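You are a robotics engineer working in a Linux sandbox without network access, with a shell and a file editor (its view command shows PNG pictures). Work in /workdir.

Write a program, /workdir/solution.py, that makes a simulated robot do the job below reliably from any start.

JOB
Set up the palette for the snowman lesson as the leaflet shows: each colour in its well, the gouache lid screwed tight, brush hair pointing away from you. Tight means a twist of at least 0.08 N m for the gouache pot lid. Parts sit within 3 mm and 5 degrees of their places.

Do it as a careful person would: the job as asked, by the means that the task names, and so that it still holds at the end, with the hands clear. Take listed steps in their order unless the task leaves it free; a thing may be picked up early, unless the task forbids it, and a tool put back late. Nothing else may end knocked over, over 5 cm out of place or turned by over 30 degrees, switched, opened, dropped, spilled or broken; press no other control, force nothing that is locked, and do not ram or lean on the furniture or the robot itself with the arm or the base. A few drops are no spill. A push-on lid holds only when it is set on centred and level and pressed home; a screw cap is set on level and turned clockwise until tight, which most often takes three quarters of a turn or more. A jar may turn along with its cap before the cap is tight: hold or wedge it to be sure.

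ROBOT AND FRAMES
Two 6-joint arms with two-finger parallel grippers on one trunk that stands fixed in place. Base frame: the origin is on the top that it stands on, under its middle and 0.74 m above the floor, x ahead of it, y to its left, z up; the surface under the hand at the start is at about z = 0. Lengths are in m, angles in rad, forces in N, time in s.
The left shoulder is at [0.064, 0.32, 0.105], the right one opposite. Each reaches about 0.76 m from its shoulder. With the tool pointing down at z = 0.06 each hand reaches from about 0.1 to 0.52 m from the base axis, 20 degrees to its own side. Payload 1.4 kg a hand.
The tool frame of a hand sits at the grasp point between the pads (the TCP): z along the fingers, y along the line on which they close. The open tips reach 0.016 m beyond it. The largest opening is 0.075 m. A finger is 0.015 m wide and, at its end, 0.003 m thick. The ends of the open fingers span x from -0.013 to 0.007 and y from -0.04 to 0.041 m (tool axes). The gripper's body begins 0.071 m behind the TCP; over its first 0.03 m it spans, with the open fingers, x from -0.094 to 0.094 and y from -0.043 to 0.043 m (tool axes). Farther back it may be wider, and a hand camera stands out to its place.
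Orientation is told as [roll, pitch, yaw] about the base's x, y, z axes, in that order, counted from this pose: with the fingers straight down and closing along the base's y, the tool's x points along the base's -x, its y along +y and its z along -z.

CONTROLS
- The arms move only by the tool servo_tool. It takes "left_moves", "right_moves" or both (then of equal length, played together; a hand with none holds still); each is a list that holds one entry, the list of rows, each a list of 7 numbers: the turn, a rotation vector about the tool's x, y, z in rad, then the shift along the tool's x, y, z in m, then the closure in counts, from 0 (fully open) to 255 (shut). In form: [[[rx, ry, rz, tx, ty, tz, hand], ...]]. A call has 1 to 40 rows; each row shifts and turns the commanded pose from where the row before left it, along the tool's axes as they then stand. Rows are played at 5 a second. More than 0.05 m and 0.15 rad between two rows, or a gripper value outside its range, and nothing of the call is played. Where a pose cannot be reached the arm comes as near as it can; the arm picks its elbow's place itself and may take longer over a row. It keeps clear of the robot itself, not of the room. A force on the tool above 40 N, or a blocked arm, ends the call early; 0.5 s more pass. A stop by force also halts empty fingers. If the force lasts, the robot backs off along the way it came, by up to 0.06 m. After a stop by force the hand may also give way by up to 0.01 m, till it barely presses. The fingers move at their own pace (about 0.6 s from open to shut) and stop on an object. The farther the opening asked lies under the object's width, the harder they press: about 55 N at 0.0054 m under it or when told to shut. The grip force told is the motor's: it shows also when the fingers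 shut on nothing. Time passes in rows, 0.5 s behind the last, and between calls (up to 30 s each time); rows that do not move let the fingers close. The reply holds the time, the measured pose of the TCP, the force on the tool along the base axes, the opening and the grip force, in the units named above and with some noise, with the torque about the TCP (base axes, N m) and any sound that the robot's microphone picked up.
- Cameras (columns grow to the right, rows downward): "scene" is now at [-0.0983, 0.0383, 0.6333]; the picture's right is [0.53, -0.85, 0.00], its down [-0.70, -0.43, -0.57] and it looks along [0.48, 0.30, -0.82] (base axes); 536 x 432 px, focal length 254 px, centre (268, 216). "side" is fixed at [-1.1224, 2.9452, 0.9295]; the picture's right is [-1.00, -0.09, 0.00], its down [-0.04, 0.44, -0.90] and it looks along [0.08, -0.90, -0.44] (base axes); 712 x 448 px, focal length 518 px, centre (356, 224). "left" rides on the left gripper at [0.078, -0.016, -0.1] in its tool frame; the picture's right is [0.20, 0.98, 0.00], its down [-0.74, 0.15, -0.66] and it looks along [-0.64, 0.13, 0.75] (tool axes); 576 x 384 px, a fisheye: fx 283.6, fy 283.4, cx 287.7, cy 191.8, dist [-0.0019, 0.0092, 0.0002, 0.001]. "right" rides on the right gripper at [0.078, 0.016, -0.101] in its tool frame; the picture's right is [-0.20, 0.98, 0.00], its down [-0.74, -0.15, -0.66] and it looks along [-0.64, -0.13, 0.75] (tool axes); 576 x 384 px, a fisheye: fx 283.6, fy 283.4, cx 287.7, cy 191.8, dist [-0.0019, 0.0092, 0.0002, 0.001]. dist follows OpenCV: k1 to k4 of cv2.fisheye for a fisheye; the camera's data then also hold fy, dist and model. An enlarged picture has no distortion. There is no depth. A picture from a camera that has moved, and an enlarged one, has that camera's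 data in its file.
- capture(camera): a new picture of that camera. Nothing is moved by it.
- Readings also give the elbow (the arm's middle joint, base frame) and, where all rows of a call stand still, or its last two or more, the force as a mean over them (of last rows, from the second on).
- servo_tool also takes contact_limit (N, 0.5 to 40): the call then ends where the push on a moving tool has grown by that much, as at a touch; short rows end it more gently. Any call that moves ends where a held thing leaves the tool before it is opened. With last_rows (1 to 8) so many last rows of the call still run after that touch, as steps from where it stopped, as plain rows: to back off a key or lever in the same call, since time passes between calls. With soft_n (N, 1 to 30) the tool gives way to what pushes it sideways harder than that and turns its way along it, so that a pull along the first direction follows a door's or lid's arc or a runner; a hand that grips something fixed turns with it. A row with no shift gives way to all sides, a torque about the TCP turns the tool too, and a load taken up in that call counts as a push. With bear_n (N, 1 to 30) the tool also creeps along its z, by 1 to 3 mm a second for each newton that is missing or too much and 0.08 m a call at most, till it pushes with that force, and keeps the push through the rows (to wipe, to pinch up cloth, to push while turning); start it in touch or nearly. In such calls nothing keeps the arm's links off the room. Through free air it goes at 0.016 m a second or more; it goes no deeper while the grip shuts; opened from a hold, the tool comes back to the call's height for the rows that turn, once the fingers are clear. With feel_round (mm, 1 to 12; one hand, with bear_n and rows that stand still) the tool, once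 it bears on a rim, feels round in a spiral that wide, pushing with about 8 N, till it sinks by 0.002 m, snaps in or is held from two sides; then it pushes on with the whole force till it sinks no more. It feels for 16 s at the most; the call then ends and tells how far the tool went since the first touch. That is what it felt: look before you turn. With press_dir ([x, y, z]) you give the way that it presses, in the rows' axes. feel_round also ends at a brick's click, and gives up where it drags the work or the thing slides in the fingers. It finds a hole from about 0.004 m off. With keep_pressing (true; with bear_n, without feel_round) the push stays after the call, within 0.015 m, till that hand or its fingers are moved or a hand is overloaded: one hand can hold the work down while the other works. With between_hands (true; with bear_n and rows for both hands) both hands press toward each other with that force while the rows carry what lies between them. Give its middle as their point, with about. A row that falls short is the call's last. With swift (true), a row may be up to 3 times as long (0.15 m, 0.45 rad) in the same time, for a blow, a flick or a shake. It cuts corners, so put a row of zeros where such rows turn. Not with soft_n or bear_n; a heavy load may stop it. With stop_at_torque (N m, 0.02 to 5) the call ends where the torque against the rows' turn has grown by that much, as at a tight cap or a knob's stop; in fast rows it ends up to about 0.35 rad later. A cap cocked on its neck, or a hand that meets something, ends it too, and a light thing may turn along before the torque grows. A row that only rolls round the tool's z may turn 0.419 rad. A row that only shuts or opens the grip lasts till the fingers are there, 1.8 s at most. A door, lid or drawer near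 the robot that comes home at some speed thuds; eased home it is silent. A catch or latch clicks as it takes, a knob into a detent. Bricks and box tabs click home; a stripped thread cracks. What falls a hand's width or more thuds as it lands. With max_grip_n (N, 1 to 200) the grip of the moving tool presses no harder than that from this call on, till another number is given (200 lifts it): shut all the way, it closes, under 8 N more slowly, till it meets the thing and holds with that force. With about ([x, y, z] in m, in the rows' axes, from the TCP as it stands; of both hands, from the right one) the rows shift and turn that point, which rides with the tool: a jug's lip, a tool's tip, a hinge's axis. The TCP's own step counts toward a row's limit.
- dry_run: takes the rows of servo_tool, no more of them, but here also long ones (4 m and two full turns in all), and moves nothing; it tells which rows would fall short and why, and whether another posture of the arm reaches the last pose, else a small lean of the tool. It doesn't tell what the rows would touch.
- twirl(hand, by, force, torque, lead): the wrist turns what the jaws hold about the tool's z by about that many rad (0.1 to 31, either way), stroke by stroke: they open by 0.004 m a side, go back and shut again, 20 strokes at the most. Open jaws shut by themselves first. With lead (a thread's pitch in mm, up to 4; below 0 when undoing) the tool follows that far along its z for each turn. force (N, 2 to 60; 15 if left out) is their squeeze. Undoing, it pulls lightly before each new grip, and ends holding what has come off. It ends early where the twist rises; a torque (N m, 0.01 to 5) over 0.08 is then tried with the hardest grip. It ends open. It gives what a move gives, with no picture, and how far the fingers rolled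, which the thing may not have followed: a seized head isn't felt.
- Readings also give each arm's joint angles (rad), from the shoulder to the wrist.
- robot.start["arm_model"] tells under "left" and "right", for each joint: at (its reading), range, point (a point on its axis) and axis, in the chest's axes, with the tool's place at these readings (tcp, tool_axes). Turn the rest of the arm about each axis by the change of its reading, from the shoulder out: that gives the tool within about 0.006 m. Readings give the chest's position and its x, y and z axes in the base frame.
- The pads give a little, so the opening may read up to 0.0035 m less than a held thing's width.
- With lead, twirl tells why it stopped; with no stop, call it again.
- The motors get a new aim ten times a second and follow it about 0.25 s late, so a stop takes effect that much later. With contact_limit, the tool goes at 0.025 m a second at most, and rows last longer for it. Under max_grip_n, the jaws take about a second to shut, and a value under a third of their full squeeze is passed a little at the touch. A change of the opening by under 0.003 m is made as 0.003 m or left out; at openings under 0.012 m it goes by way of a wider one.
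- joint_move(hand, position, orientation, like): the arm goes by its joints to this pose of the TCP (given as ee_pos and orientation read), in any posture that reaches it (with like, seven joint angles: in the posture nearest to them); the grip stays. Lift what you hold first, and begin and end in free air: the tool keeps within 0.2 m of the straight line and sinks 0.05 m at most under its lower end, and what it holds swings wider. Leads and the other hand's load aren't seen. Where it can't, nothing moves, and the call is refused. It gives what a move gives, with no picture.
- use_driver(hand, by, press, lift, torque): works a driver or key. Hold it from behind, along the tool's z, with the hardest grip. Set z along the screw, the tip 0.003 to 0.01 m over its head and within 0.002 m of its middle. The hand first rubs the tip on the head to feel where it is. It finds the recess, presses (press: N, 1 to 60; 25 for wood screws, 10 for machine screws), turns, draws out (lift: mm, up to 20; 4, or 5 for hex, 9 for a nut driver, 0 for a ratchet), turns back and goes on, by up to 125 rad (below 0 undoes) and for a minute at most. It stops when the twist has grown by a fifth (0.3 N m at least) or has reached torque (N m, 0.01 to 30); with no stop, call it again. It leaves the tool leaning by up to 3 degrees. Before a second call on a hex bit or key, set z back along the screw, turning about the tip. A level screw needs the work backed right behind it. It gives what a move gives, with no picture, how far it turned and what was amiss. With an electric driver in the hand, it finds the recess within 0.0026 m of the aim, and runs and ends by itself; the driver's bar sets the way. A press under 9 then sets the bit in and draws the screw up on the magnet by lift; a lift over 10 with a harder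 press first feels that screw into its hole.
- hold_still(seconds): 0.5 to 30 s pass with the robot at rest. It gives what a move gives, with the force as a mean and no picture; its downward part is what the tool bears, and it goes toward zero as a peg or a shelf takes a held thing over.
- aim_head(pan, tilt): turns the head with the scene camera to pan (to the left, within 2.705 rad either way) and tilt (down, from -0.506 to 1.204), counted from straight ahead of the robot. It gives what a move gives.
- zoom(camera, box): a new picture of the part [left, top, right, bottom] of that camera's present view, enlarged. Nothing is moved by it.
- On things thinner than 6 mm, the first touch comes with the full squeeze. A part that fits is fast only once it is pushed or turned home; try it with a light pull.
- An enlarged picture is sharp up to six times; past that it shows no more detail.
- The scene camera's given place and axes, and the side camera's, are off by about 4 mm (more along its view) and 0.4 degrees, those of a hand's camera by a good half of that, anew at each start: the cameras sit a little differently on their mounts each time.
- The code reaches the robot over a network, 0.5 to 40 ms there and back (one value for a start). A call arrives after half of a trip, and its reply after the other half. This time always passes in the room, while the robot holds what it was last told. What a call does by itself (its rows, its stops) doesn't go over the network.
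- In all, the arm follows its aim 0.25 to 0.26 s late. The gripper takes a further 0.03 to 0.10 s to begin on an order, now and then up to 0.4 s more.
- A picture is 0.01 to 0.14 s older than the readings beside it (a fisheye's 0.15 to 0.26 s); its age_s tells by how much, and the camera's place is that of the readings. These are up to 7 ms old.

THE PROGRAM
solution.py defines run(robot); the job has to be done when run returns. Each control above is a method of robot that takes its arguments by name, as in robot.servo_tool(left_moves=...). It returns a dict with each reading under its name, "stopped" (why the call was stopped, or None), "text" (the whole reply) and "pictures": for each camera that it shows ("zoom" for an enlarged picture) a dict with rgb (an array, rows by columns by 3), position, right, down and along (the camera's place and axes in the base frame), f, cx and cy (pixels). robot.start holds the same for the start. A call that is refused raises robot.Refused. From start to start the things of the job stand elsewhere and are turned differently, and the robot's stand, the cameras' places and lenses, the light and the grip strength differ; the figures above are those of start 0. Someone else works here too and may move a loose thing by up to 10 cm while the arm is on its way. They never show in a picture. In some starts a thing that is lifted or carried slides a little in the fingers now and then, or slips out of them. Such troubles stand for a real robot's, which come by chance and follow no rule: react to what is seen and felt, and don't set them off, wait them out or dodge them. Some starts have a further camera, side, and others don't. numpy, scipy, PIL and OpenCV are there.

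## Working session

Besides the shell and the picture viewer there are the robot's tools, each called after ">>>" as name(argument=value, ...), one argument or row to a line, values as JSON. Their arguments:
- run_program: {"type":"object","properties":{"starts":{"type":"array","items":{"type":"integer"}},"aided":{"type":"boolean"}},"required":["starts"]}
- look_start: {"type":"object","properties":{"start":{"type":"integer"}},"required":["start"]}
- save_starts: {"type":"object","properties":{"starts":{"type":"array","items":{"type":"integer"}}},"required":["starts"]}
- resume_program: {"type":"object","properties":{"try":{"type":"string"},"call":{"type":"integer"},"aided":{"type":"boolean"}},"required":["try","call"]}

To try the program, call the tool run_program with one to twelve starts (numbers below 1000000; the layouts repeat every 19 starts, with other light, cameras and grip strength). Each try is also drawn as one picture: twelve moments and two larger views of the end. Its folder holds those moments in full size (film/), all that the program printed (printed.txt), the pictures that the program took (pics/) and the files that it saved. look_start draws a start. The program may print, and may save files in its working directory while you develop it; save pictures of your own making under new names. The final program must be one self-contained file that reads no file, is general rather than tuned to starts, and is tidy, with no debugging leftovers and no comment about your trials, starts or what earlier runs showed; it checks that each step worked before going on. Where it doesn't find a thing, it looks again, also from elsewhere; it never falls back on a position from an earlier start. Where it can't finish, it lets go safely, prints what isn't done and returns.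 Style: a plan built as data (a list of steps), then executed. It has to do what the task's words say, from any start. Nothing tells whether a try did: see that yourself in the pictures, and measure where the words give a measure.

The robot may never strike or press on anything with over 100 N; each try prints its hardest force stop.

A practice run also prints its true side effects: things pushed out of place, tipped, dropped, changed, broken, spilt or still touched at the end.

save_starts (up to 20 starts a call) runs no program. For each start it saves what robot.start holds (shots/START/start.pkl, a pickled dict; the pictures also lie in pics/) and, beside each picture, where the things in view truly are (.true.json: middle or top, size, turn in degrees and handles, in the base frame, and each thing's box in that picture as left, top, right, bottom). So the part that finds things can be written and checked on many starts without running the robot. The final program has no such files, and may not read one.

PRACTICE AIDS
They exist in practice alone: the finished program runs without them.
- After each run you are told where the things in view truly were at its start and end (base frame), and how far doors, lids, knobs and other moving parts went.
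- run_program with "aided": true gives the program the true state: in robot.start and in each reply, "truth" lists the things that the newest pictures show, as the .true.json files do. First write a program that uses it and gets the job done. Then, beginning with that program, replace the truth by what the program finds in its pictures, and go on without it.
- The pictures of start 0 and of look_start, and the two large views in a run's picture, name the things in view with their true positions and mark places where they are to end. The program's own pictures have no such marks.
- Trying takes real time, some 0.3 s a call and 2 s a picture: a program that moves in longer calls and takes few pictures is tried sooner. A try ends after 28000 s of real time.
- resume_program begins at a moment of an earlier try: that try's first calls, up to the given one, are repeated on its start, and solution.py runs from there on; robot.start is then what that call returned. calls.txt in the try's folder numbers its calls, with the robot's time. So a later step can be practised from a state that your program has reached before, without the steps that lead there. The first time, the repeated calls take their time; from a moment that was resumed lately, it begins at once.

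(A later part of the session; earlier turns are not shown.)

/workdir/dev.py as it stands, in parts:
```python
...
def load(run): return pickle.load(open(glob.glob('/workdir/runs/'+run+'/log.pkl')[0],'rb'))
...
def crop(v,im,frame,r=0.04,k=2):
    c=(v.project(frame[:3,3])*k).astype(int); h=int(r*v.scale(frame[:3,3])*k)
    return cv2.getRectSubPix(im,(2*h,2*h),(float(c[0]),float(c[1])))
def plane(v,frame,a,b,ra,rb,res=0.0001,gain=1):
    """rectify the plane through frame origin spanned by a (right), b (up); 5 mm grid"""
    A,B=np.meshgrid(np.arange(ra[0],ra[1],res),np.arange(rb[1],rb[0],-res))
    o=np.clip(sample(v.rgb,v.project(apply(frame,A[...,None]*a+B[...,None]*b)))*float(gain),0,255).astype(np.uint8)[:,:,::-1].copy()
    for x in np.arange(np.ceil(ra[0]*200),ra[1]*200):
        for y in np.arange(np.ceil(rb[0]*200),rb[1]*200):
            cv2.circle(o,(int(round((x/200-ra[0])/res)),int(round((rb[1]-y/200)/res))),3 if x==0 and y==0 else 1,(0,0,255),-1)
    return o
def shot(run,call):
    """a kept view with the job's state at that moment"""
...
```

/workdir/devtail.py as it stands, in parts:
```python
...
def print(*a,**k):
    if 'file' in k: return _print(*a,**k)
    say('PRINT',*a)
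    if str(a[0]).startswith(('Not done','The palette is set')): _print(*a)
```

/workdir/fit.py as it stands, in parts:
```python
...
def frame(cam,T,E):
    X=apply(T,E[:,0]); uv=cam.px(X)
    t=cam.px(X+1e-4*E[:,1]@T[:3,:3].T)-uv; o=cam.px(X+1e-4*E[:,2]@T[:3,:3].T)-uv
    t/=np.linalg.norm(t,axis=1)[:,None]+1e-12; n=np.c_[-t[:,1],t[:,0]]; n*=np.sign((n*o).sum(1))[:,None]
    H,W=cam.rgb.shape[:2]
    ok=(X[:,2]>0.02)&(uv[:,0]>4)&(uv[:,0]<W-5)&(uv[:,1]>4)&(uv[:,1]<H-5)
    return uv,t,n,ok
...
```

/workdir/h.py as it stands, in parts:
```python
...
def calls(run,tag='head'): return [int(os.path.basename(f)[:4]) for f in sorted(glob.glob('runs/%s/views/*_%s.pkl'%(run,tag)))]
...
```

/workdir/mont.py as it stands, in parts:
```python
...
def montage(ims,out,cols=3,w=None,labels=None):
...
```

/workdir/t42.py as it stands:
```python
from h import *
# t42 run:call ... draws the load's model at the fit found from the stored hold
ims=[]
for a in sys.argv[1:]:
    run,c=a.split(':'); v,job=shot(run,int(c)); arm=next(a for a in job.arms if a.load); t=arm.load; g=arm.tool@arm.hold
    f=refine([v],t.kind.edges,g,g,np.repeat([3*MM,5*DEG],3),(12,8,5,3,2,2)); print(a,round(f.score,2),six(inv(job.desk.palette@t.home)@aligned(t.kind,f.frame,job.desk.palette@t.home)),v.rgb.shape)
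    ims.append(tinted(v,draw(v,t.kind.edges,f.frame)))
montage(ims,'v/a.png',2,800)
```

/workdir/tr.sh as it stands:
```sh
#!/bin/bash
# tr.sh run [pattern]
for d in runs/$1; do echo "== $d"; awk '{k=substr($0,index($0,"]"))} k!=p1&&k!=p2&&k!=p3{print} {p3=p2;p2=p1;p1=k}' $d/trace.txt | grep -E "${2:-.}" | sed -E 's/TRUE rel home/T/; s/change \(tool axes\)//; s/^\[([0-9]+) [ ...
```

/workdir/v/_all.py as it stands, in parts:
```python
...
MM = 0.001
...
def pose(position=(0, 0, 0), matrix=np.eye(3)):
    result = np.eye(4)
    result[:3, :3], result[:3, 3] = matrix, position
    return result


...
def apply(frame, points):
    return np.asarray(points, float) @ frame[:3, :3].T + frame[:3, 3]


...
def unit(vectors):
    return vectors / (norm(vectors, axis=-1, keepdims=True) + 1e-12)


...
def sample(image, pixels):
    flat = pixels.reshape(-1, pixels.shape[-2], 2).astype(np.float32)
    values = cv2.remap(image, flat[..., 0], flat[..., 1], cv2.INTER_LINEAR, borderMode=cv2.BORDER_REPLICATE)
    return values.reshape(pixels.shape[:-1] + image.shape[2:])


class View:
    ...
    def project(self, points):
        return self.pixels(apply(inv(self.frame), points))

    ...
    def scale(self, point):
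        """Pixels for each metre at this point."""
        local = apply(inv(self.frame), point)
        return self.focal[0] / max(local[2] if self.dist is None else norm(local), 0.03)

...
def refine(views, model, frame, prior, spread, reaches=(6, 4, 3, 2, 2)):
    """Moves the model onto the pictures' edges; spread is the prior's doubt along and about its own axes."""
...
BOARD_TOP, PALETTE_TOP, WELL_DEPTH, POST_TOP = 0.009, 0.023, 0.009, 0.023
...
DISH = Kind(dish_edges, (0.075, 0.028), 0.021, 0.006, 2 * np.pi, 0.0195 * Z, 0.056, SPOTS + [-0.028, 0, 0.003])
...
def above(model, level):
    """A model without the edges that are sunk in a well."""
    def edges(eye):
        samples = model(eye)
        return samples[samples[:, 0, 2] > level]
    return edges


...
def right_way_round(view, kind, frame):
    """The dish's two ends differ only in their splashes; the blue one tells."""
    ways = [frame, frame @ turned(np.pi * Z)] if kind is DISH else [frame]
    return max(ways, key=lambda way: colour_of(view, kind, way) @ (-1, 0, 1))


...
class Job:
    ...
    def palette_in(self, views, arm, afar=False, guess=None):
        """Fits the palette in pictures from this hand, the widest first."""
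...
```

View /workdir/v/a.png

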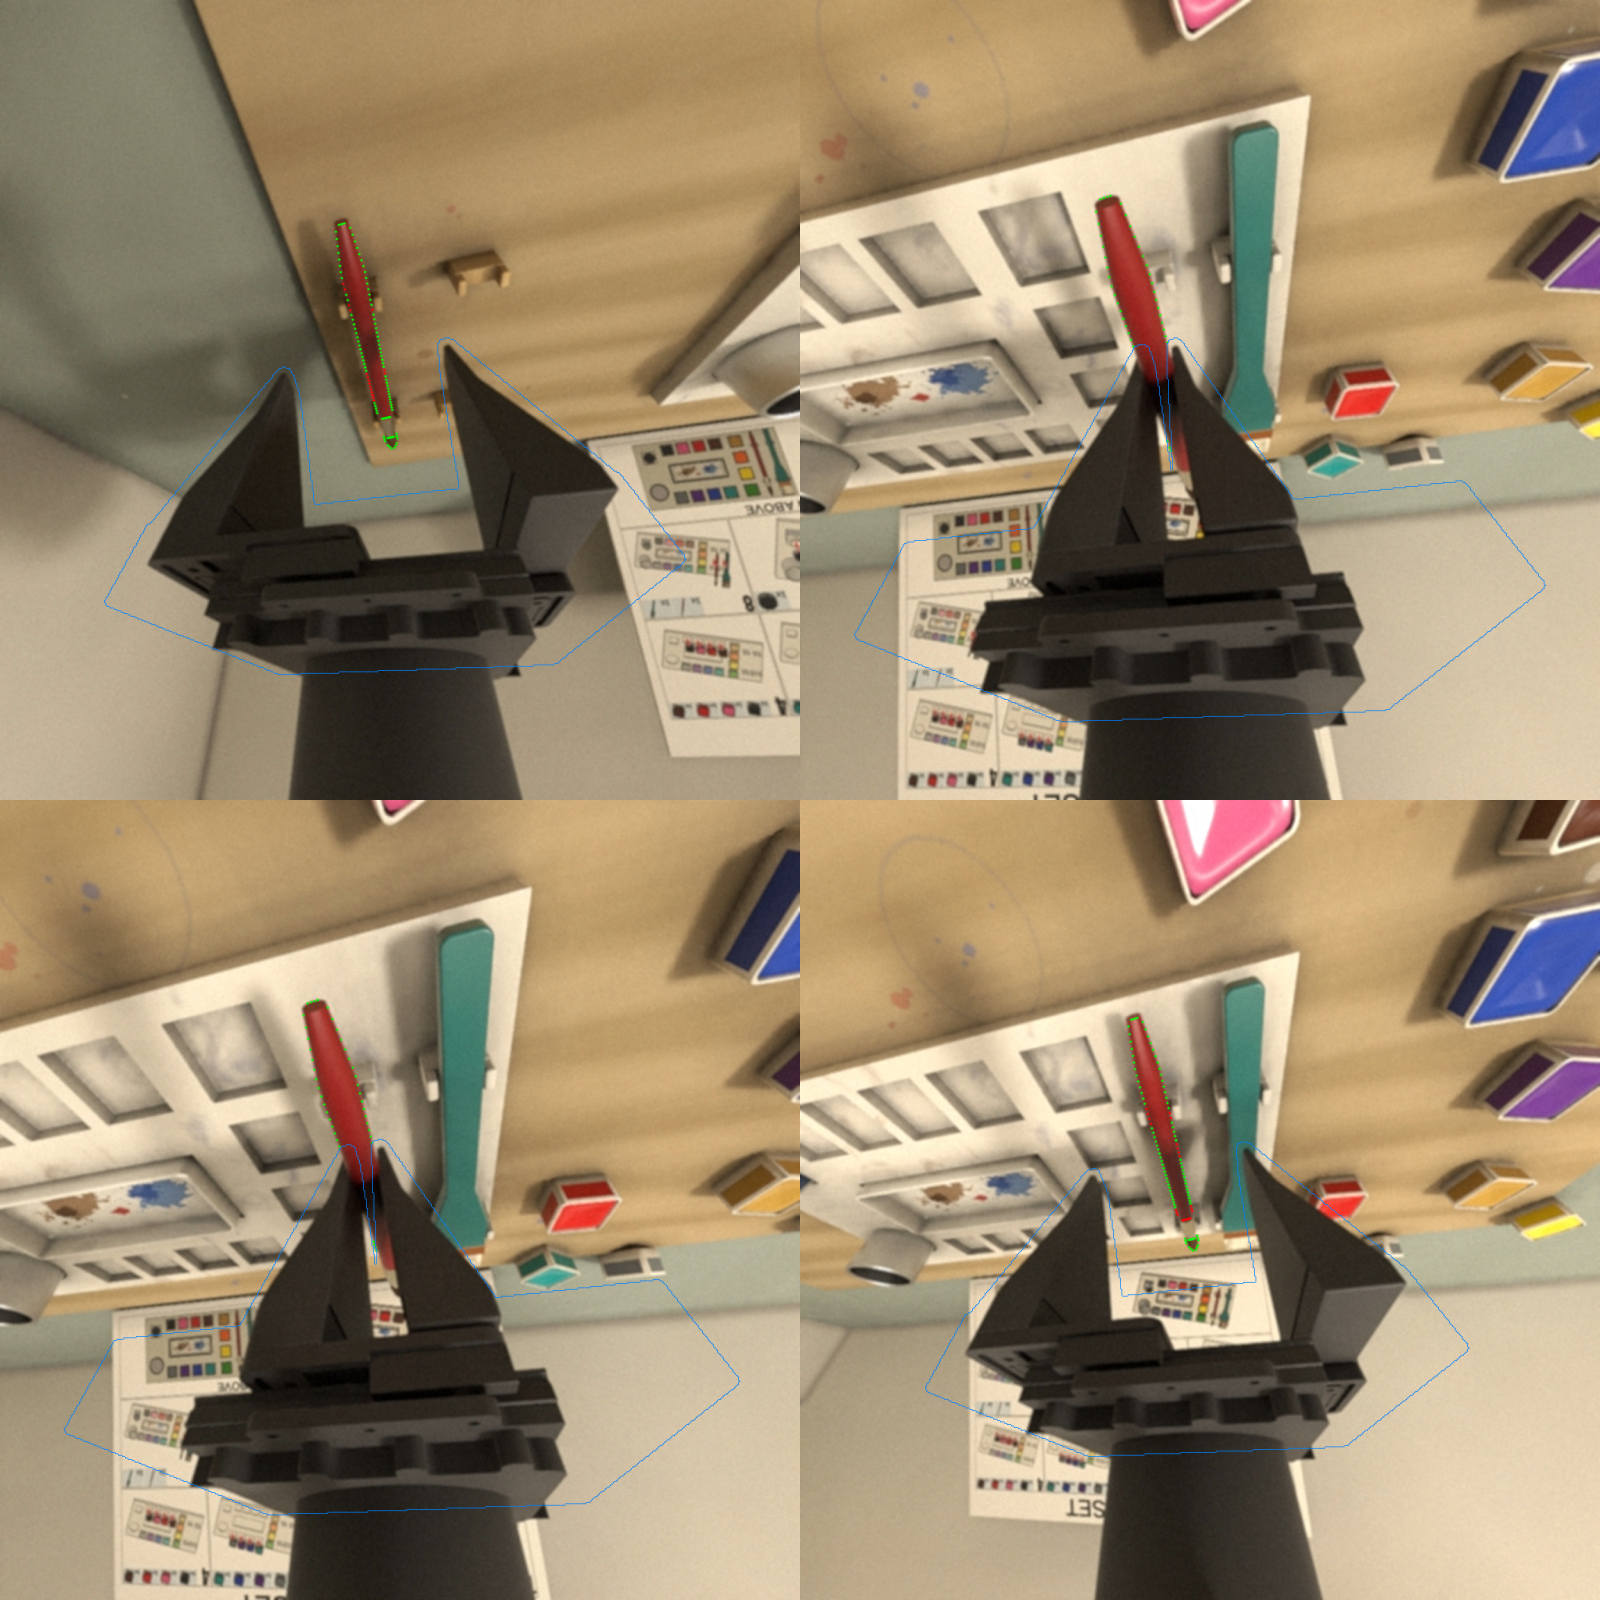

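```bash
cd /workdir && export OMP_NUM_THREADS=1 && cat > t49.py <<'EOF'
from h import *
ims=[]
for run in('019_start2','019_start4','019_start7','019_start12'):
    cs=[int(l.split()[0][1:]) for l in open('runs/%s/trace.txt'%run) if 'CONFIRMED round' in l]
    print(run,cs,[l.strip().split('round brush')[1] for l in open('runs/%s/trace.txt'%run) if 'CONFIRMED round' in l][:4])
    done=set()
    for c in cs:
        v,job=shot(run,c); arm=job.arms['right' in glob.glob('runs/%s/views/%04d_*'%(run,c))[0]]
        key=tuple(np.round(v.frame[:3,3]/.03))
        if key in done or len(done)>1: continue
        done.add(key); P=job.palette_in([v],arm); F=P.frame@pose((0,.13,.02)); eye=apply(inv(F),v.frame[:3,3]); print('   ',c,round(P.score,2),eye.round(3),v.scale(F[:3,3]))
        tw=unit(eye*[0,1,1]); ims.append(plane(v,F,X,np.cross(tw,X),(-.11,.11),(-.012,.012),.000125))
cv2.imwrite('v/a.png',np.concatenate(ims))
EOF
python t49.py
```

```text
019_start2 [221, 246] [' 0.74 (14.6 -2.7 -14.5 | -0.4 -3.8 0.5)', ' 0.80 (-1.5 -0.3 -2.4 | 0.0 0.8 -0.0)']
    221 0.92 [-0.133  0.019  0.119] 1092.7321081739042
    246 0.96 [-0.096 -0.018  0.137] 805.9970431506674
019_start4 [] []
019_start7 [] []
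019_start12 [] []
```

View /workdir/v/a.png

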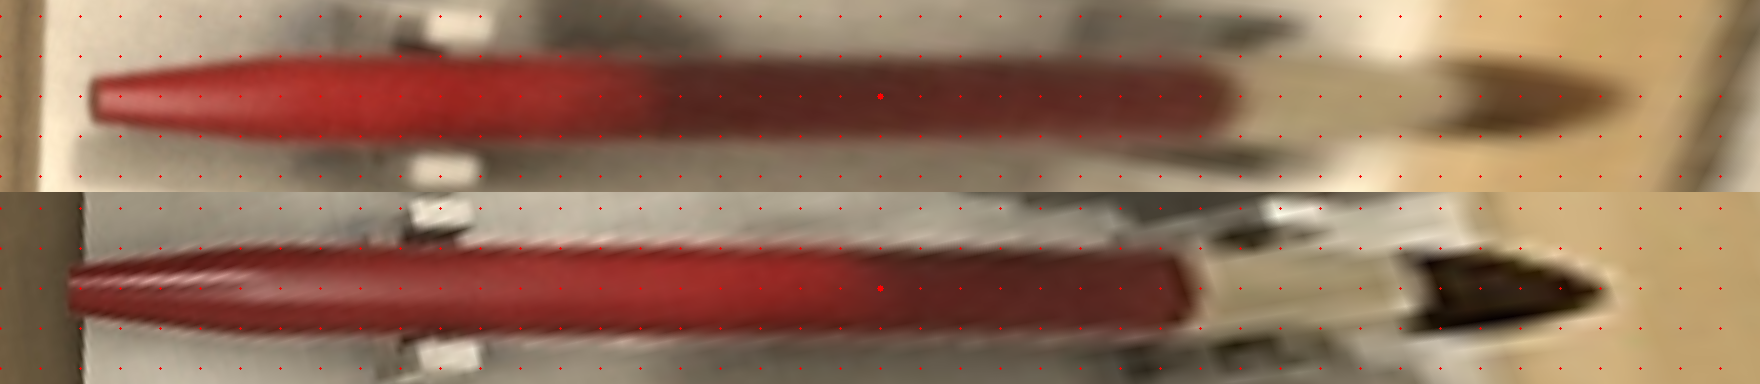

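```bash
cd /workdir && python -c "
import pickle
T=pickle.load(open('truth.pkl','rb'))
for L in T:
    for n,x in T[L].items():
        if 'crimson' in n or 'lid' in n: print(L,x)
"; for s in 4 7; do ./tr.sh 019_start$s | awk '/STEP screw the lid/{f=1} f{print}' | grep -v -E "^[0-9]+ (learn|palette|fingers|head|CHECK|PRINT|miss)" | head -36; done;  ./tr.sh 019_start12 | grep -v -E "^[0-9]+ (learn|palette|fingers|head|CHECK|PRINT)" | head -40
```

```text
168 STEP screw the lid tight done
168 plan wash brush left cost 0.2 slant 3/0 open 30 home True skew 0 to (358.0 456.3 38.5 | 0.0 0.0 -0.0)
170 examine wash brush moved [-1.3 -2.6 1.8] 2.6 deg tilt 1.9 z 23.9 score 0.93 ERR [1.6 -3.3 -0.6]
175 picked wash brush w 13.4 16.9
177 load 0.96/0.33 [0.5 0.2 -0.6] [0.5 0.6 0.1] y 0.3 w 13.4 T [-1. -2. 31.] yaw 1.0 tilt 2
181 load 0.96/0.32 [0.3 -0. -0.1] [0.2 0.2 -0.3] y 0.2 w 13.4 T [-2. 0. 14.] yaw 0.0 tilt 1
187 CONFIRMED wash brush 0.91 (-0.1 0 -0.4 | 0.0 -0.9 0.2) T [-1. 0. -0.] yaw 0.0 tilt 0
187 STEP put the wash brush in its place done
187 plan round brush left cost 1.6 slant 26/20 open 28 home True skew 0 to (358.0 415.3 37.0 | 0.0 0.0 -0.0)
189 examine round brush moved [14.1 5.1 -5.5] 3.6 deg tilt 4.9 z 15.5 score 0.86 
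194 picked round brush w 10.9 15.9
196 TROUBLE in inspect_load : the round brush is not to be seen in the fingers
199 UNLOAD round brush
241 surveyed; missing [] doubtful ['lemon pan'] tilted []
242 plan round brush left cost 0.8 slant 1/0 open 28 home True skew 0 to (358.0 415.3 37.0 | 0.0 0.0 -0.0)
245 examine round brush moved [0.9 -5.8 -4.5] 3.2 deg tilt 2.4 z 2.8 score 0.87 
245 plan round brush None
245 TROUBLE in advance : no hand gets at the round brush
283 surveyed; missing [] doubtful ['lemon pan'] tilted []
284 plan round brush None
284 TROUBLE in advance : no hand gets at the round brush
321 surveyed; missing [] doubtful ['lemon pan'] tilted []
322 plan round brush None
322 TROUBLE in advance : no hand gets at the round brush
322 STEP put the round brush in its place FAILED
326 STEP look over the palette done
326 STEP put the mixing dish in its place done
326 STEP put the gouache pot in its place done
326 STEP put the dipper in its place done
326 STEP put the lid in its place done
326 STEP screw the lid tight done
326 STEP put the wash brush in its place done
326 plan round brush None
326 TROUBLE in advance : no hand gets at the round brush
362 surveyed; missing [] doubtful ['lemon pan'] tilted []
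363 plan round brush None
335 STEP screw the lid tight done
335 plan wash brush left cost 2.5 slant 31/30 open 30 home True skew 0 to (353.9 359.2 38.5 | 0.0 0.0 0.1)
337 examine wash brush moved [-2.3 -2.9 2.9] 2.8 deg tilt 1.0 z 25.0 score 0.90 ERR [0.7 -4.1 0.5]
337 plan wash brush left cost 5.5 slant 41/40 open 30 home True skew 0 to (353.9 359.2 38.5 | 0.0 0.0 0.1)
342 picked wash brush w 13.2 16.4
344 load 0.61/0.45 [-0.2 0.1 -1.6] [0.1 1.4 -0.2] y 0.1 w 13.2 T [-15. -3. 29.] yaw 0.0 tilt 1
348 load 0.78/0.44 [-1.2 0. 0.8] [-0.1 0.2 -0.1] y 0.0 w 13.2 T [1. 0. 16.] yaw 0.0 tilt 1
354 CONFIRMED wash brush 0.74 (0.3 -0.3 0.5 | 0.5 -0.6 -0.3) T [2. 0. -0.] yaw 0.0 tilt 0
354 STEP put the wash brush in its place done
354 plan round brush right cost 1.4 slant 4/0 open 28 home False skew 0 to (294.7 -51.9 9.0 | 0.0 0.0 0.0)
357 examine round brush moved [4.6 4.8 -7.9] 2.7 deg tilt 6.2 z 11.5 score 0.82 
357 plan round brush right cost 2.2 slant 4/10 open 28 home False skew 0 to (294.7 -51.9 9.0 | 0.0 0.0 0.0)
362 picked round brush w 10.4 20.3
364 TROUBLE in inspect_load : the round brush is not to be seen in the fingers
365 load 0.48/0.39 [11.2 -4.3 15.4] [0.6 24.6 0.7] y -3.8 w 10.4 
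365 plan round brush right cost 1.4 slant 10/15 open 10 home False skew 0 to (294.7 -51.9 9.0 | 0.0 0.0 0.0)
367 load 0.50/0.39 [0.1 0.3 -0.] [0.4 0.2 0.1] y -3.4 w 10.4 
373 plan round brush left cost 0.5 slant 0/0 open 19 home True skew 0 to (354.0 318.2 37.0 | 0.0 0.0 0.1)
376 examine round brush moved [2.6 0.3 -4.] 2.8 deg tilt 2.6 z 5.0 score 0.84 
376 plan round brush None
376 TROUBLE in advance : no hand gets at the round brush
401 surveyed; missing [] doubtful [] tilted [('rose pan', 25)]
402 plan round brush None
402 TROUBLE in advance : no hand gets at the round brush
426 surveyed; missing [] doubtful [] tilted [('rose pan', 25)]
427 plan round brush None
427 TROUBLE in advance : no hand gets at the round brush
427 STEP put the round brush in its place FAILED
431 STEP look over the palette done
431 plan mixing dish left cost 0.0 slant 0/0 open 72 home True skew 0 to (354.3 152.2 14.0 | 0.0 0.0 -89.9)
433 examine mixing dish moved [2.2 -1.9 1.2] 0.6 deg tilt 0.4 z 1.2 score 0.95 ERR [-2.9 1.9 0.7]
436 TROUBLE in grasp : the fingers met something on the way to the mixing dish
437 plan mixing dish left cost 1.0 slant 0/0 open 72 home True skew 0 to (354.3 152.2 14.0 | 0.0 0.0 -89.9)
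439 TROUBLE in examine : the mixing dish is not where it was seen
464 surveyed; missing [] doubtful [] tilted [('rose pan', 25)]
464 plan mixing dish left cost 0.0 slant 1/0 open 72 home True skew 0 to (354.3 152.2 14.0 | 0.0 0.0 -89.9)
== runs/019_start12
2 STEP find the palette done
15 surveyed; missing [] doubtful [] tilted [('lemon pan', 24)]
15 STEP look over the desk done
15 plan mixing dish right cost 0.0 slant 1/0 open 72 home True skew 0 to (354.4 -248.2 14.0 | 0.0 0.0 -89.8)
26 examine mixing dish moved [-2.9 1.8 5.5] 1.3 deg tilt 1.6 z 10.0 score 0.89 ERR [0.1 -1.6 0.5]
29 miss [0.4 -0.3 0.4] [0.1 0. -0.2] F [0.6, -0.1, 0.1] 
31 picked mixing dish w 55.9 15.9
32 STOPPED stopped in row 6 (right hand): the held thing left the tool; the commanded pose is now the measured one
32 TROUBLE in travel : the right arm was stopped on its way: stopped in row 6 (right hand): the held thing left the tool; the commanded pose is now the measured one
72 surveyed; missing ['mixing dish'] doubtful [] tilted [('lemon pan', 24)]
122 TROUBLE in find : the mixing dish is nowhere to be seen
160 surveyed; missing ['mixing dish'] doubtful [] tilted [('lemon pan', 24)]
202 TROUBLE in find : the mixing dish is nowhere to be seen
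215 surveyed; missing ['mixing dish'] doubtful [] tilted [('lemon pan', 24)]
252 surveyed; missing ['mixing dish'] doubtful [] tilted [('lemon pan', 24)]
294 TROUBLE in find : the mixing dish is nowhere to be seen
332 surveyed; missing ['mixing dish'] doubtful [] tilted [('lemon pan', 24)]
374 TROUBLE in find : the mixing dish is nowhere to be seen
412 surveyed; missing ['mixing dish'] doubtful [] tilted [('lemon pan', 24)]
454 TROUBLE in find : the mixing dish is nowhere to be seen
467 surveyed; missing ['mixing dish'] doubtful [] tilted [('lemon pan', 24)]
504 surveyed; missing ['mixing dish'] doubtful [] tilted [('lemon pan', 24)]
546 TROUBLE in find : the mixing dish is nowhere to be seen
584 surveyed; missing ['mixing dish'] doubtful [] tilted [('lemon pan', 24)]
626 TROUBLE in find : the mixing dish is nowhere to be seen
664 surveyed; missing ['mixing dish'] doubtful [] tilted [('lemon pan', 24)]
706 TROUBLE in find : the mixing dish is nowhere to be seen
719 surveyed; missing ['mixing dish'] doubtful [] tilted [('lemon pan', 24)]
756 surveyed; missing ['mixing dish'] doubtful [] tilted [('lemon pan', 24)]
798 TROUBLE in find : the mixing dish is nowhere to be seen
798 STEP put the mixing dish in its place FAILED
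798 plan gouache pot right cost 0.0 slant 1/0 open 52 home True skew 0 to (299.9 -369.4 14.0 | 0.0 0.0 90.2)
800 examine gouache pot moved [-0.8 3.5 6.8] 1.7 deg tilt 0.6 z 13.1 score 0.78 ERR [0.8 3.9 4.1]
803 miss [1. 0. 1.4] [-0.2 0. 0.1] F [-1.1, -0.6, 0.8] 
805 picked gouache pot w 35.6 16.2
807 load 0.87/0.76 [-0.4 -0.6 0.5] [0.3 -0.2 0.5] y -0.5 w 35.6 T [1. 1. 40.] yaw 90.0 tilt 0
810 miss [-0.2 -0.4 1.6] [-0.1 0.1 -0.2] F [0.1, 0.5, -0.3] T [0. 0. 16.] yaw 90.0 tilt 0
811 load 0.88/0.76 [0.1 0. 0.1] [-0.1 -0. -0.] y -0.5 w 35.6 T [0. 0. 16.] yaw 90.0 tilt 0
812 miss [1. 0.4 0.1] [-0.1 -0. 0.1] F [-0.1, -0.3, 0.3] T [1. 0. 11.] yaw 90.0 tilt 0
```

```bash
cd /workdir && ./tr.sh 019_start7 | grep -v -E "^[0-9]+ (learn|palette|fingers|head|CHECK|PRINT)" | head -64; ./tr.sh 019_start7 | awk '/^431 STEP/{f=1} f{print}' | grep -v -E "^[0-9]+ (learn|palette|fingers|head|CHECK|PRINT)" | head -24
```

```text
== runs/019_start7
2 STEP find the palette done
27 surveyed; missing [] doubtful [] tilted [('rose pan', 25), ('gouache pot', 19)]
27 STEP look over the desk done
27 plan mixing dish left cost 0.5 slant 10/10 open 72 home True skew 0 to (354.3 152.2 14.0 | 0.0 0.0 -89.9)
37 examine mixing dish moved [-0.2 -3.9 6.2] 0.4 deg tilt 1.2 z 14.1 score 0.75 ERR [0.9 -4.2 4.6]
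40 miss [0.4 0.1 1.3] [-0.1 0.1 0.1] F [0.0, 0.1, 0.2] 
42 picked mixing dish w 55.6 17.2
44 load 0.61/0.80 [6.5 -0.1 0.2] [0.7 -2.4 0.1] y 0.1 w 55.6 T [-2. 5. 38.5] yaw -90.0 tilt 0
47 miss [0.2 -0.7 1.2] [-0.2 0.2 -0.2] F [-0.4, -0.4, -1.0] T [1. -5. 15.5] yaw -90.0 tilt 2
48 load 0.59/0.78 [0. -0.1 -1.1] [-0.2 -0.2 0.4] y 0 w 55.6 T [1. -5. 15.5] yaw -90.0 tilt 2
49 miss [-0.8 1.1 0.7] [-0.1 -0.1 0.1] F [0.2, 0.6, -0.1] T [0. -4. 10.5] yaw -89.0 tilt 1
50 miss [-0.5 1.3 7.9] [-0.1 0. -0.1] F [-2.0, 1.5, 0.5] STOP T [0. -5. 4.5] yaw -89.0 tilt 4
51 miss [-0.4 1.3 1.2] [0.7 0.1 0.2] F [1.2, -0.3, 3.4] T [0. -5. 4.5] yaw -89.0 tilt 4
52 miss [-0.4 1.2 8.1] [0.7 -0.1 0.2] F [-0.3, -1.0, -0.3] STOP T [0. -5. 4.5] yaw -89.0 tilt 4
53 miss [1.8 -1.6 -1.7] [-0.3 -0.1 0.2] F [0.0, 1.1, -1.9] T [2. -8. 15.5] yaw -89.0 tilt 4
54 miss [0. -0.4 -0.2] [-0.2 0. 0.3] F [1.4, 0.8, -1.0] T [0. -7. 12.5] yaw -89.0 tilt 4
55 load 0.59/0.76 [-0.2 -0.5 0.7] [0.8 -7.2 0.2] y -0.3 w 55.6 T [0. -7. 12.5] yaw -89.0 tilt 4
56 miss [0. -2.7 -0.2] [-0.9 0. -0.1] F [1.6, -1.5, -0.1] T [2. -9. 11.5] yaw -89.0 tilt 2
57 load 0.67/0.75 [-2.4 -0.4 0.5] [0.3 0.9 -0.3] y -0.6 w 55.6 T [2. -9. 11.5] yaw -89.0 tilt 2
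58 miss [0.8 -1.1 -0.6] [-0.2 0.2 0.3] F [1.9, -1.0, -0.9] T [0. -7. 11.5] yaw -89.0 tilt 2
59 load 0.61/0.78 [-0.3 0.4 0.3] [0.9 -0.1 -0.1] y 0.1 w 55.6 T [0. -7. 11.5] yaw -89.0 tilt 2
60 miss [-0.4 -1.3 0.2] [-0.6 0.4 -0.2] F [-0.1, -0.4, 1.2] T [0. -6. 10.5] yaw -89.0 tilt 1
61 miss [-1.2 -1.3 8.7] [-0.3 0.3 -0.3] F [-0.3, -0.9, -0.6] STOP T [0. -5. 5.5] yaw -90.0 tilt 4
62 miss [-0.3 0.4 0.9] [-0. 0.2 0.1] F [0.4, -1.0, 4.6] T [0. -4. 5.5] yaw -89.0 tilt 4
63 miss [-0.7 0.1 7.7] [-0. 0. -0.] F [0.4, -0.4, 0.6] STOP T [0. -4. 4.5] yaw -89.0 tilt 3
64 miss [2.5 0.7 -1.5] [0.2 -0.1 0.1] F [-1.0, 1.4, -1.0] T [3. -4. 16.5] yaw -89.0 tilt 3
65 miss [0.2 0.7 -0.5] [0.4 0.1 -0.1] F [1.2, 0.2, -0.9] T [1. -2. 12.5] yaw -89.0 tilt 3
66 load 0.64/0.84 [0.8 -0.2 1.5] [3. -1.3 -1.5] y 0.9 w 55.6 T [1. -2. 12.5] yaw -89.0 tilt 3
67 miss [-0.2 0.5 -0.5] [0.2 0.3 0.1] F [1.3, -0.5, -0.5] T [0. -5. 14.5] yaw -91.0 tilt 3
68 load 0.66/0.84 [1.7 0.1 -0.1] [0. -0.4 0.2] y 1.0 w 55.6 T [0. -5. 14.5] yaw -91.0 tilt 3
69 miss [0.2 0. 1.] [0.1 -0. -0.3] F [0.4, 0.9, -0.6] T [0. -7. 13.5] yaw -91.0 tilt 4
70 miss [-0.3 0.8 7.2] [0.2 -0.1 0.4] F [-1.5, 0.9, 0.4] STOP T [-1. -7. 6.5] yaw -91.0 tilt 5
71 miss [-0. 1.2 0.9] [0.4 -0.1 0.4] F [0.2, -1.0, 7.8] T [-1. -7. 6.5] yaw -91.0 tilt 5
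72 miss [-0.3 1.2 4.6] [0.4 -0.5 0.2] F [0.0, -1.1, 13.0] T [0. -7. 5.5] yaw -91.0 tilt 4
73 miss [1.7 -0.9 -5.7] [-0.4 0.2 -0.1] F [1.4, 0.4, -1.8] T [0. -10. 14.5] yaw -91.0 tilt 4
74 miss [0.9 -0.7 -0.8] [-0.2 0.1 -0.4] F [0.8, -0.5, -0.1] T [0. -9. 14.5] yaw -91.0 tilt 4
75 load 0.72/0.84 [-8.6 -1.1 -1.6] [1.5 -4.4 0.4] y 0.4 w 56.0 T [0. -9. 14.5] yaw -91.0 tilt 4
75 TROUBLE in take_aim : the mixing dish has shifted in the fingers
77 load 0.77/0.89 [0.1 -0.5 -0.5] [2.1 0.6 0.3] y 0.7 w 56.0 T [1. -11. 55.5] yaw -91.0 tilt 4
77 plan mixing dish left cost 0.9 slant 5/10 open 56 home False skew 0 to (144.7 -22.2 0.0 | 0 0 -90.0)
79 load 0.75/0.88 [0.6 -0.4 -1.7] [1.5 1.1 -0.3] y 0.8 w 56.0 T [-213. -175. 33.5] yaw -91.0 tilt 6
81 miss [-0.6 0.4 3.8] [-0.3 0. -0.1] F [-0.2, -1.0, 0.7] STOP T [-206. -171. -10.5] yaw -91.0 tilt 7
82 miss [-0.9 0.4 18.8] [-0.3 0. -0.1] F [0.1, 0.5, -0.3] STOP T [-206. -171. -10.5] yaw -91.0 tilt 7
85 plan mixing dish left cost 0.0 slant 0/0 open 72 home True skew 0 to (354.3 152.2 14.0 | 0.0 0.0 -89.9)
87 examine mixing dish moved [3.5 -0.9 5.] 1.0 deg tilt 0.9 z 5.0 score 0.89 ERR [-2.4 -3.6 4.5]
90 miss [-0.3 -0.2 -0.7] [0.2 0.3 -0.] F [0.0, 1.2, -0.1] 
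92 picked mixing dish w 55.6 16.1
94 load 0.61/0.71 [4.3 -0.7 -1.9] [0.7 -4.4 1.1] y -0.5 w 55.6 T [2. -2. 38.5] yaw -90.0 tilt 1
97 miss [0.3 -0.4 0.1] [-0.3 0.2 -0.2] F [0.2, -0.3, 0.8] T [1. -5. 12.5] yaw -89.0 tilt 3
98 load 0.66/0.71 [2. -0.4 -0.1] [2.3 0.5 0.] y -0.1 w 55.6 T [1. -5. 12.5] yaw -89.0 tilt 3
99 miss [-0.3 1. -0.7] [0.3 0.5 -0.] F [-0.8, 0.4, -1.1] T [1. -4. 10.5] yaw -89.0 tilt 2
100 load 0.63/0.74 [-1.2 -0. 0.1] [0.4 -2.8 0.] y 0.0 w 55.6 T [1. -4. 10.5] yaw -89.0 tilt 2
101 miss [-1. 1. -0.] [0.1 0.3 -0.1] F [0.2, 0.8, -0.4] T [0. -5. 11.5] yaw -89.0 tilt 3
102 load 0.70/0.87 [-0.8 -0.3 2.] [5.2 0.4 -0.5] y 1.4 w 55.6 T [0. -5. 11.5] yaw -89.0 tilt 3
103 miss [0.5 -0.5 -0.9] [-0. 0.1 0.2] F [0.5, -0.1, -0.2] T [0. -6. 12.5] yaw -90.0 tilt 8
104 load 0.64/0.82 [0.4 -0.1 -0.9] [-1.7 -0.6 -0.2] y 0.7 w 55.6 T [0. -6. 12.5] yaw -90.0 tilt 8
105 miss [-0.1 1. 1.4] [0.1 -0.8 0.3] F [0.3, 1.4, 1.6] T [1. -6. 11.5] yaw -90.0 tilt 7
106 miss [0.3 1.7 12.1] [0.4 -0.8 0.4] F [-0.5, -0.9, -0.4] STOP T [1. -6. 9.5] yaw -90.0 tilt 8
107 miss [0.7 0.3 1.1] [0.5 0.1 -0.2] F [0.6, -0.6, 4.4] T [2. -6. 9.5] yaw -91.0 tilt 7
108 miss [1. 2.9 12.1] [0.6 -0. 0.] F [-0.4, -0.7, -0.1] STOP T [1. -5. 9.5] yaw -91.0 tilt 7
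109 miss [0.1 -3.6 -1.9] [-0.7 0.3 -0.3] F [0.3, 0.0, -2.4] T [1. -11. 15.5] yaw -91.0 tilt 8
110 miss [-0.3 -1.4 0.5] [-0.6 0.3 -0.1] F [1.3, -0.7, -0.1] T [0. -10. 13.5] yaw -91.0 tilt 7
111 load 0.67/0.78 [-7.4 1.1 0.2] [-3.7 -3.8 -0.7] y 0.5 w 55.6 T [0. -10. 13.5] yaw -91.0 tilt 7
431 STEP look over the palette done
431 plan mixing dish left cost 0.0 slant 0/0 open 72 home True skew 0 to (354.3 152.2 14.0 | 0.0 0.0 -89.9)
433 examine mixing dish moved [2.2 -1.9 1.2] 0.6 deg tilt 0.4 z 1.2 score 0.95 ERR [-2.9 1.9 0.7]
436 miss [2.8 -2.7 3.2] [-0.6 -0.6 -0.2] F [0.4, 0.2, -0.5] STOP 
436 TROUBLE in grasp : the fingers met something on the way to the mixing dish
437 plan mixing dish left cost 1.0 slant 0/0 open 72 home True skew 0 to (354.3 152.2 14.0 | 0.0 0.0 -89.9)
439 TROUBLE in examine : the mixing dish is not where it was seen
464 surveyed; missing [] doubtful [] tilted [('rose pan', 25)]
464 plan mixing dish left cost 0.0 slant 1/0 open 72 home True skew 0 to (354.3 152.2 14.0 | 0.0 0.0 -89.9)
466 examine mixing dish moved [-4.5 -2.7 6.1] 0.7 deg tilt 0.4 z 1.6 score 0.96 ERR [-3.1 2.3 1.1]
469 miss [-0. 0. 0.2] [-0.2 0.1 -0.3] F [0.0, -1.3, 0.2] 
471 picked mixing dish w 55.6 17.2
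473 load 0.67/0.85 [-0.1 -0.3 4.9] [1.4 -1.4 -0.3] y 0.2 w 55.6 T [0. -2. 34.5] yaw -90.0 tilt 1
476 miss [-0.9 0.2 -0.3] [-0.1 0.2 0.1] F [0.8, 0.3, -2.0] T [-1. 1. 13.5] yaw -90.0 tilt 1
477 load 0.64/0.86 [0. 0.4 0.7] [-1.6 0.2 -0.1] y 0 w 55.6 T [-1. 1. 13.5] yaw -90.0 tilt 1
478 miss [0.2 -0.1 0.4] [0.1 -0.5 -0.1] F [-0.5, 0.4, -0.7] T [1. 0. 12.5] yaw -90.0 tilt 0
479 miss [0.2 -0. 1.1] [0.2 -0.2 -0.2] F [-0.8, -1.2, 3.0] T [0. 0. 0.5] yaw -90.0 tilt 0
483 CONFIRMED mixing dish 0.89 (0.0 0.3 -0.1 | -0.2 0.0 -0.3) T [0. 0. 0.5] yaw -90.0 tilt 0
483 STEP put the mixing dish in its place done
483 STEP put the gouache pot in its place done
483 STEP put the dipper in its place done
483 STEP put the lid in its place done
483 STEP screw the lid tight done
483 STEP put the wash brush in its place done
```

```bash
cd /workdir && python - <<'EOF'
from h import *
ims=[]
cs=[c for c in calls('019_start12') if 33<c<50]
m=np.array([.329,-.436,.027]); vs=[shot('019_start12',c)[0] for c in cs]; v=min(vs,key=lambda v:norm(v.project(m)/v.size-.5)); ims.append(crop(v,cv2.resize(v.rgb[:,:,::-1],None,fx=3,fy=3),pose(m),.13,3))
for c in calls('019_start7','left_zoom'):
    if c in(433,439): v,_=shot('019_start7',c); ims.append(v.rgb[:,:,::-1])
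montage(ims,'v/a.png',3,530)
EOF
```

```text
(no output)
```

View /workdir/v/a.png

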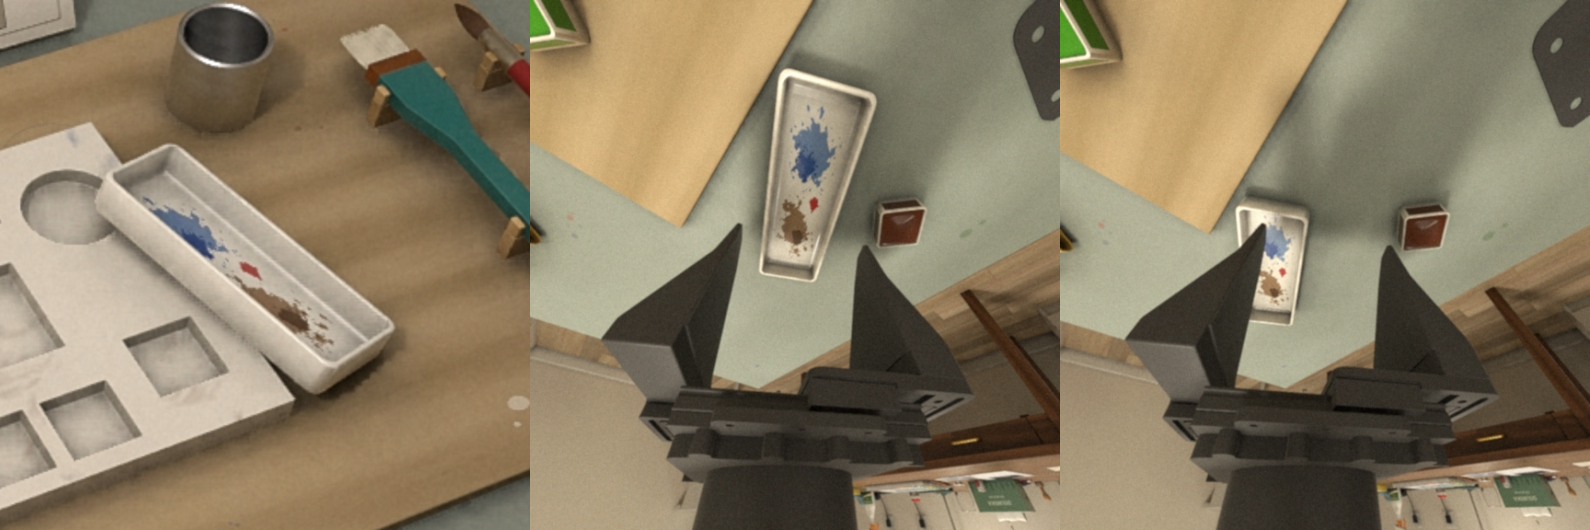

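```bash
cd /workdir && export OMP_NUM_THREADS=1 && python t42.py 019_start7:44 019_start7:48 019_start7:94 019_start7:477
```

```text
019_start7:44 0.59 (-5.9 -0.8 39.3 | 0.1 -0.6 0.5) (576, 576, 3)
019_start7:48 0.6 (-0.0 0.3 17.7 | -0.1 -0.5 -0.6) (576, 576, 3)
019_start7:94 0.56 (1.9 0.9 39.9 | -0.8 -1.2 0.0) (576, 576, 3)
019_start7:477 0.63 (-1.1 -0.3 14.1 | 0.8 0.0 0.2) (576, 576, 3)
```

View /workdir/v/a.png

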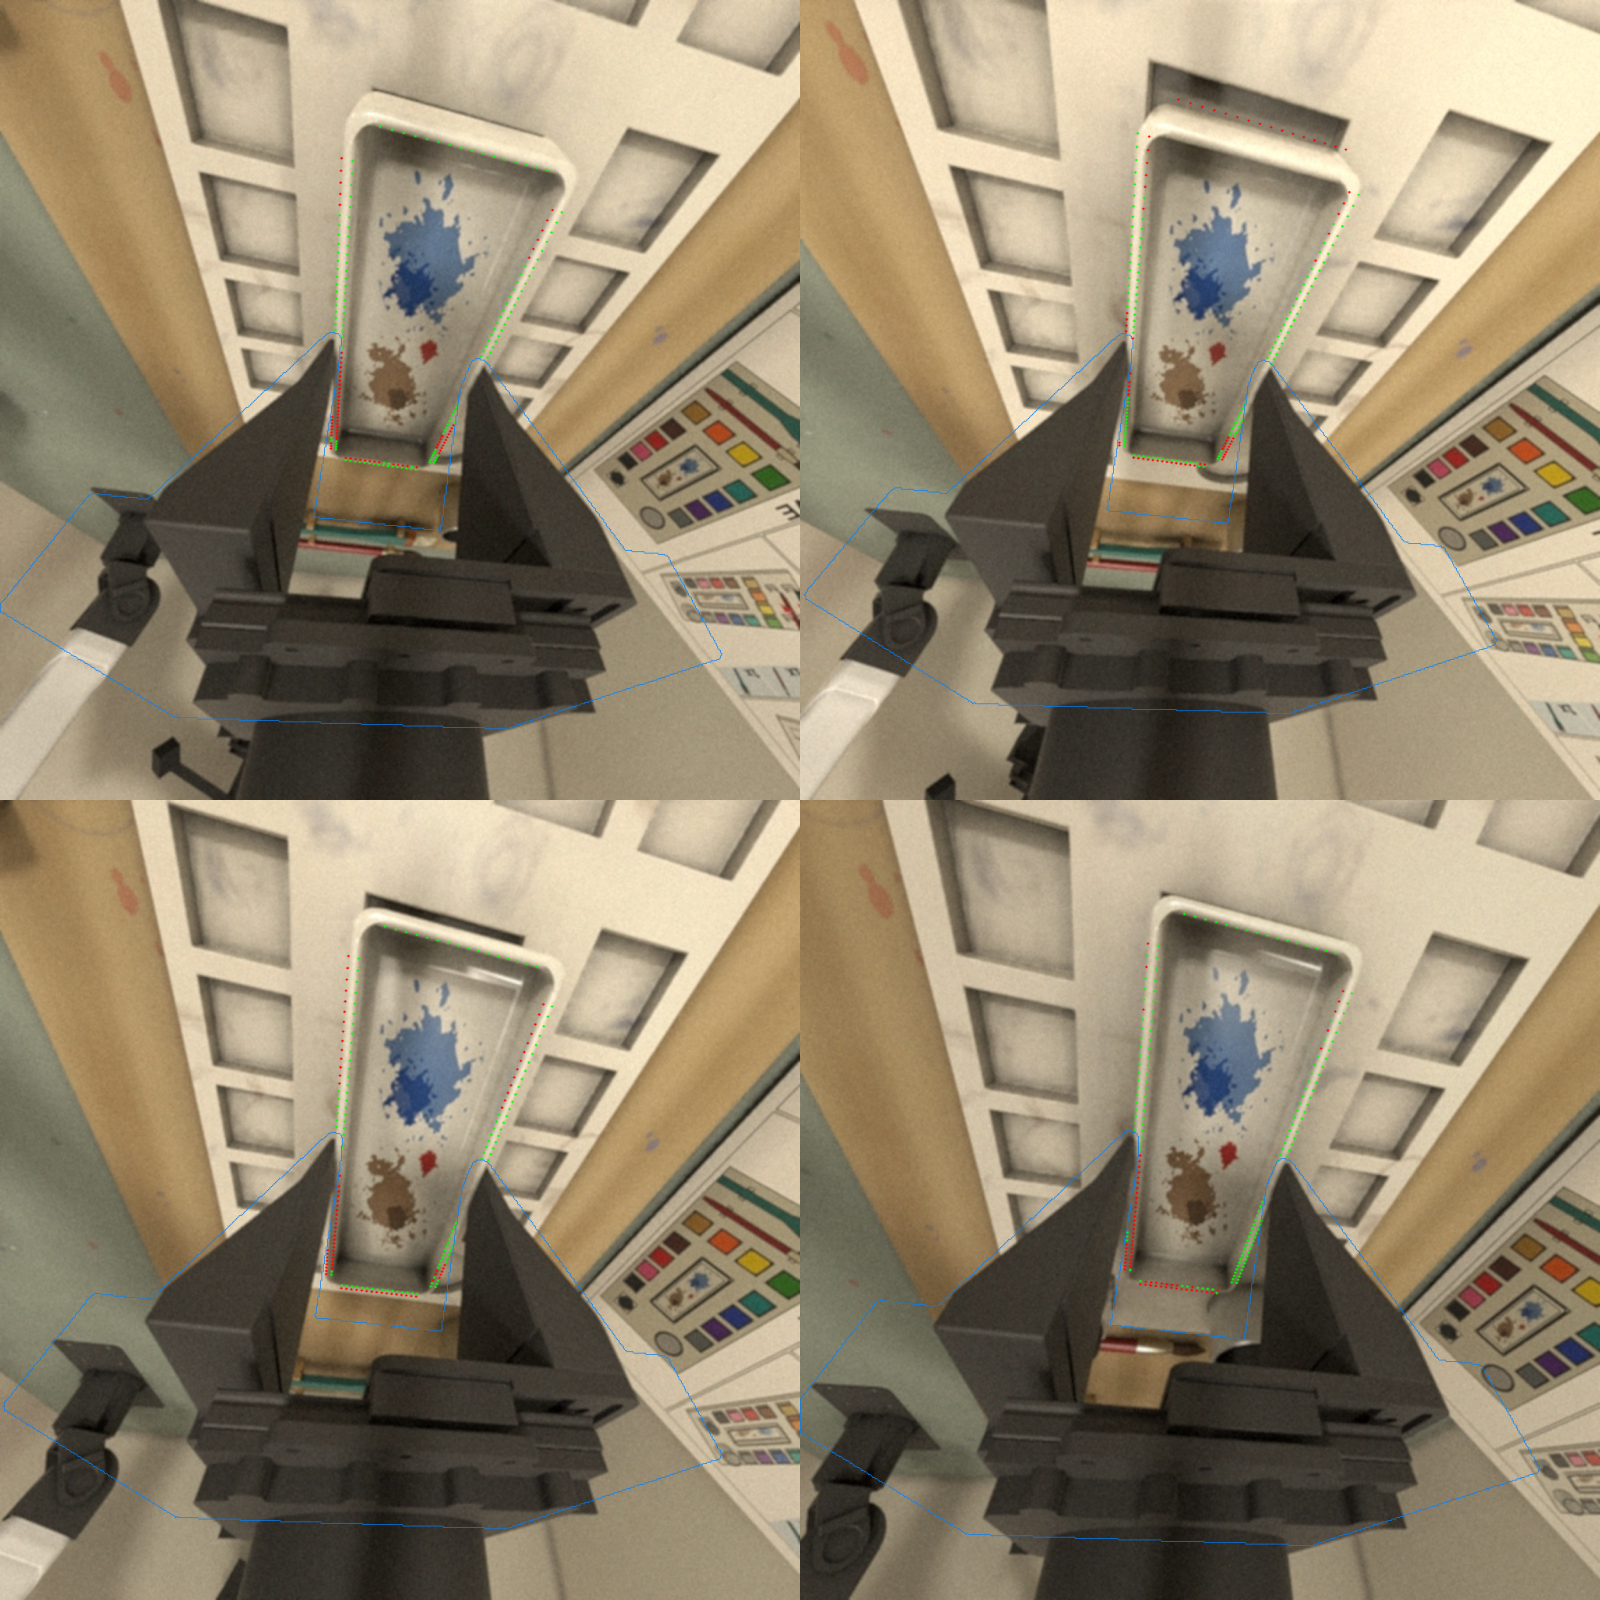

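```bash
cd /workdir && export OMP_NUM_THREADS=1 && cat > t50.py <<'EOF'
from h import *
V=pickle.load(open('v/views_dish.pkl','rb')); out=[]
for run,c,k,v,F,sd in V:
    if k=='hand': continue
    v.image=cv2.GaussianBlur(v.rgb.astype(np.float32),(0,0),0.7)
    m=above(DISH.edges,1.5*MM+WELL_DEPTH) if k=='seat' else DISH.edges
    f=refine([v],m,F,F,sd,(6,4,3,2,2))
    if f.score<.8 or f.seen<.9: continue
    G=right_way_round(v,DISH,f.frame); out.append((v,G)); print(run,c,k,round(f.score,2),(apply(inv(G),v.frame[:3,3])*1e3).round())
res=.0001
A,B=np.meshgrid(np.arange(-.07,.07,res),np.arange(-.025,.025,res))
def rect(v,G,z):
    im=sample(v.image,v.project(apply(G,np.dstack([A,B,A*0+z])))); w=np.percentile(im.reshape(-1,3),75,axis=0); return im/w
def mask(im): 
    c=im/im.sum(2,keepdims=True); return norm(c-1/3,axis=2)
for z in(.001,.002,.0025,.003,.0035,.004,.005):
    M=np.array([mask(rect(v,G,z)) for v,G in out]); print(z,M.var(0).mean()*1e4)
pickle.dump([(dict(v.__dict__,image=None),G) for v,G in out],open('v/dishgood.pkl','wb'))
I=np.mean([rect(v,G,.003) for v,G in out],0); cv2.imwrite('v/a.png',np.clip(I[::-1,:,::-1]*210,0,255).astype(np.uint8))
EOF
python t50.py
```

```text
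018_start0 1076 rest 0.84 [-84. -13. 166.]
018_start0 1109 rest 0.86 [-83. -10. 177.]
018_start0 1160 rest 0.86 [-81. -16. 168.]
018_start0 1180 seat 0.93 [-80. -19. 166.]
018_start1 591 rest 0.88 [-76. -12. 164.]
018_start1 611 seat 0.92 [-73. -15. 163.]
018_start2 357 rest 0.82 [-80.  12. 168.]
018_start4 642 rest 0.86 [-76. -15. 173.]
018_start4 660 seat 0.91 [-78. -16. 168.]
018_start5 455 rest 0.92 [-74.  15. 171.]
018_start5 519 rest 0.97 [ 79. -14. 180.]
018_start5 579 seat 0.9 [-70.   8. 171.]
018_start13 413 rest 0.87 [-74.  18. 164.]
018_start13 453 seat 0.93 [-73.  15. 162.]
013_start3 90 rest 0.89 [-73.  16. 168.]
013_start3 108 seat 0.93 [-75.  14. 163.]
013_start12 185 rest 0.86 [ 74. -17. 164.]
013_start12 205 seat 0.88 [ 74. -23. 160.]
0.001 2.5429966
0.002 2.0869567
0.0025 1.8907536
0.003 1.7266418
0.0035 1.6036888
0.004 1.5306844
0.005 1.5507275
```

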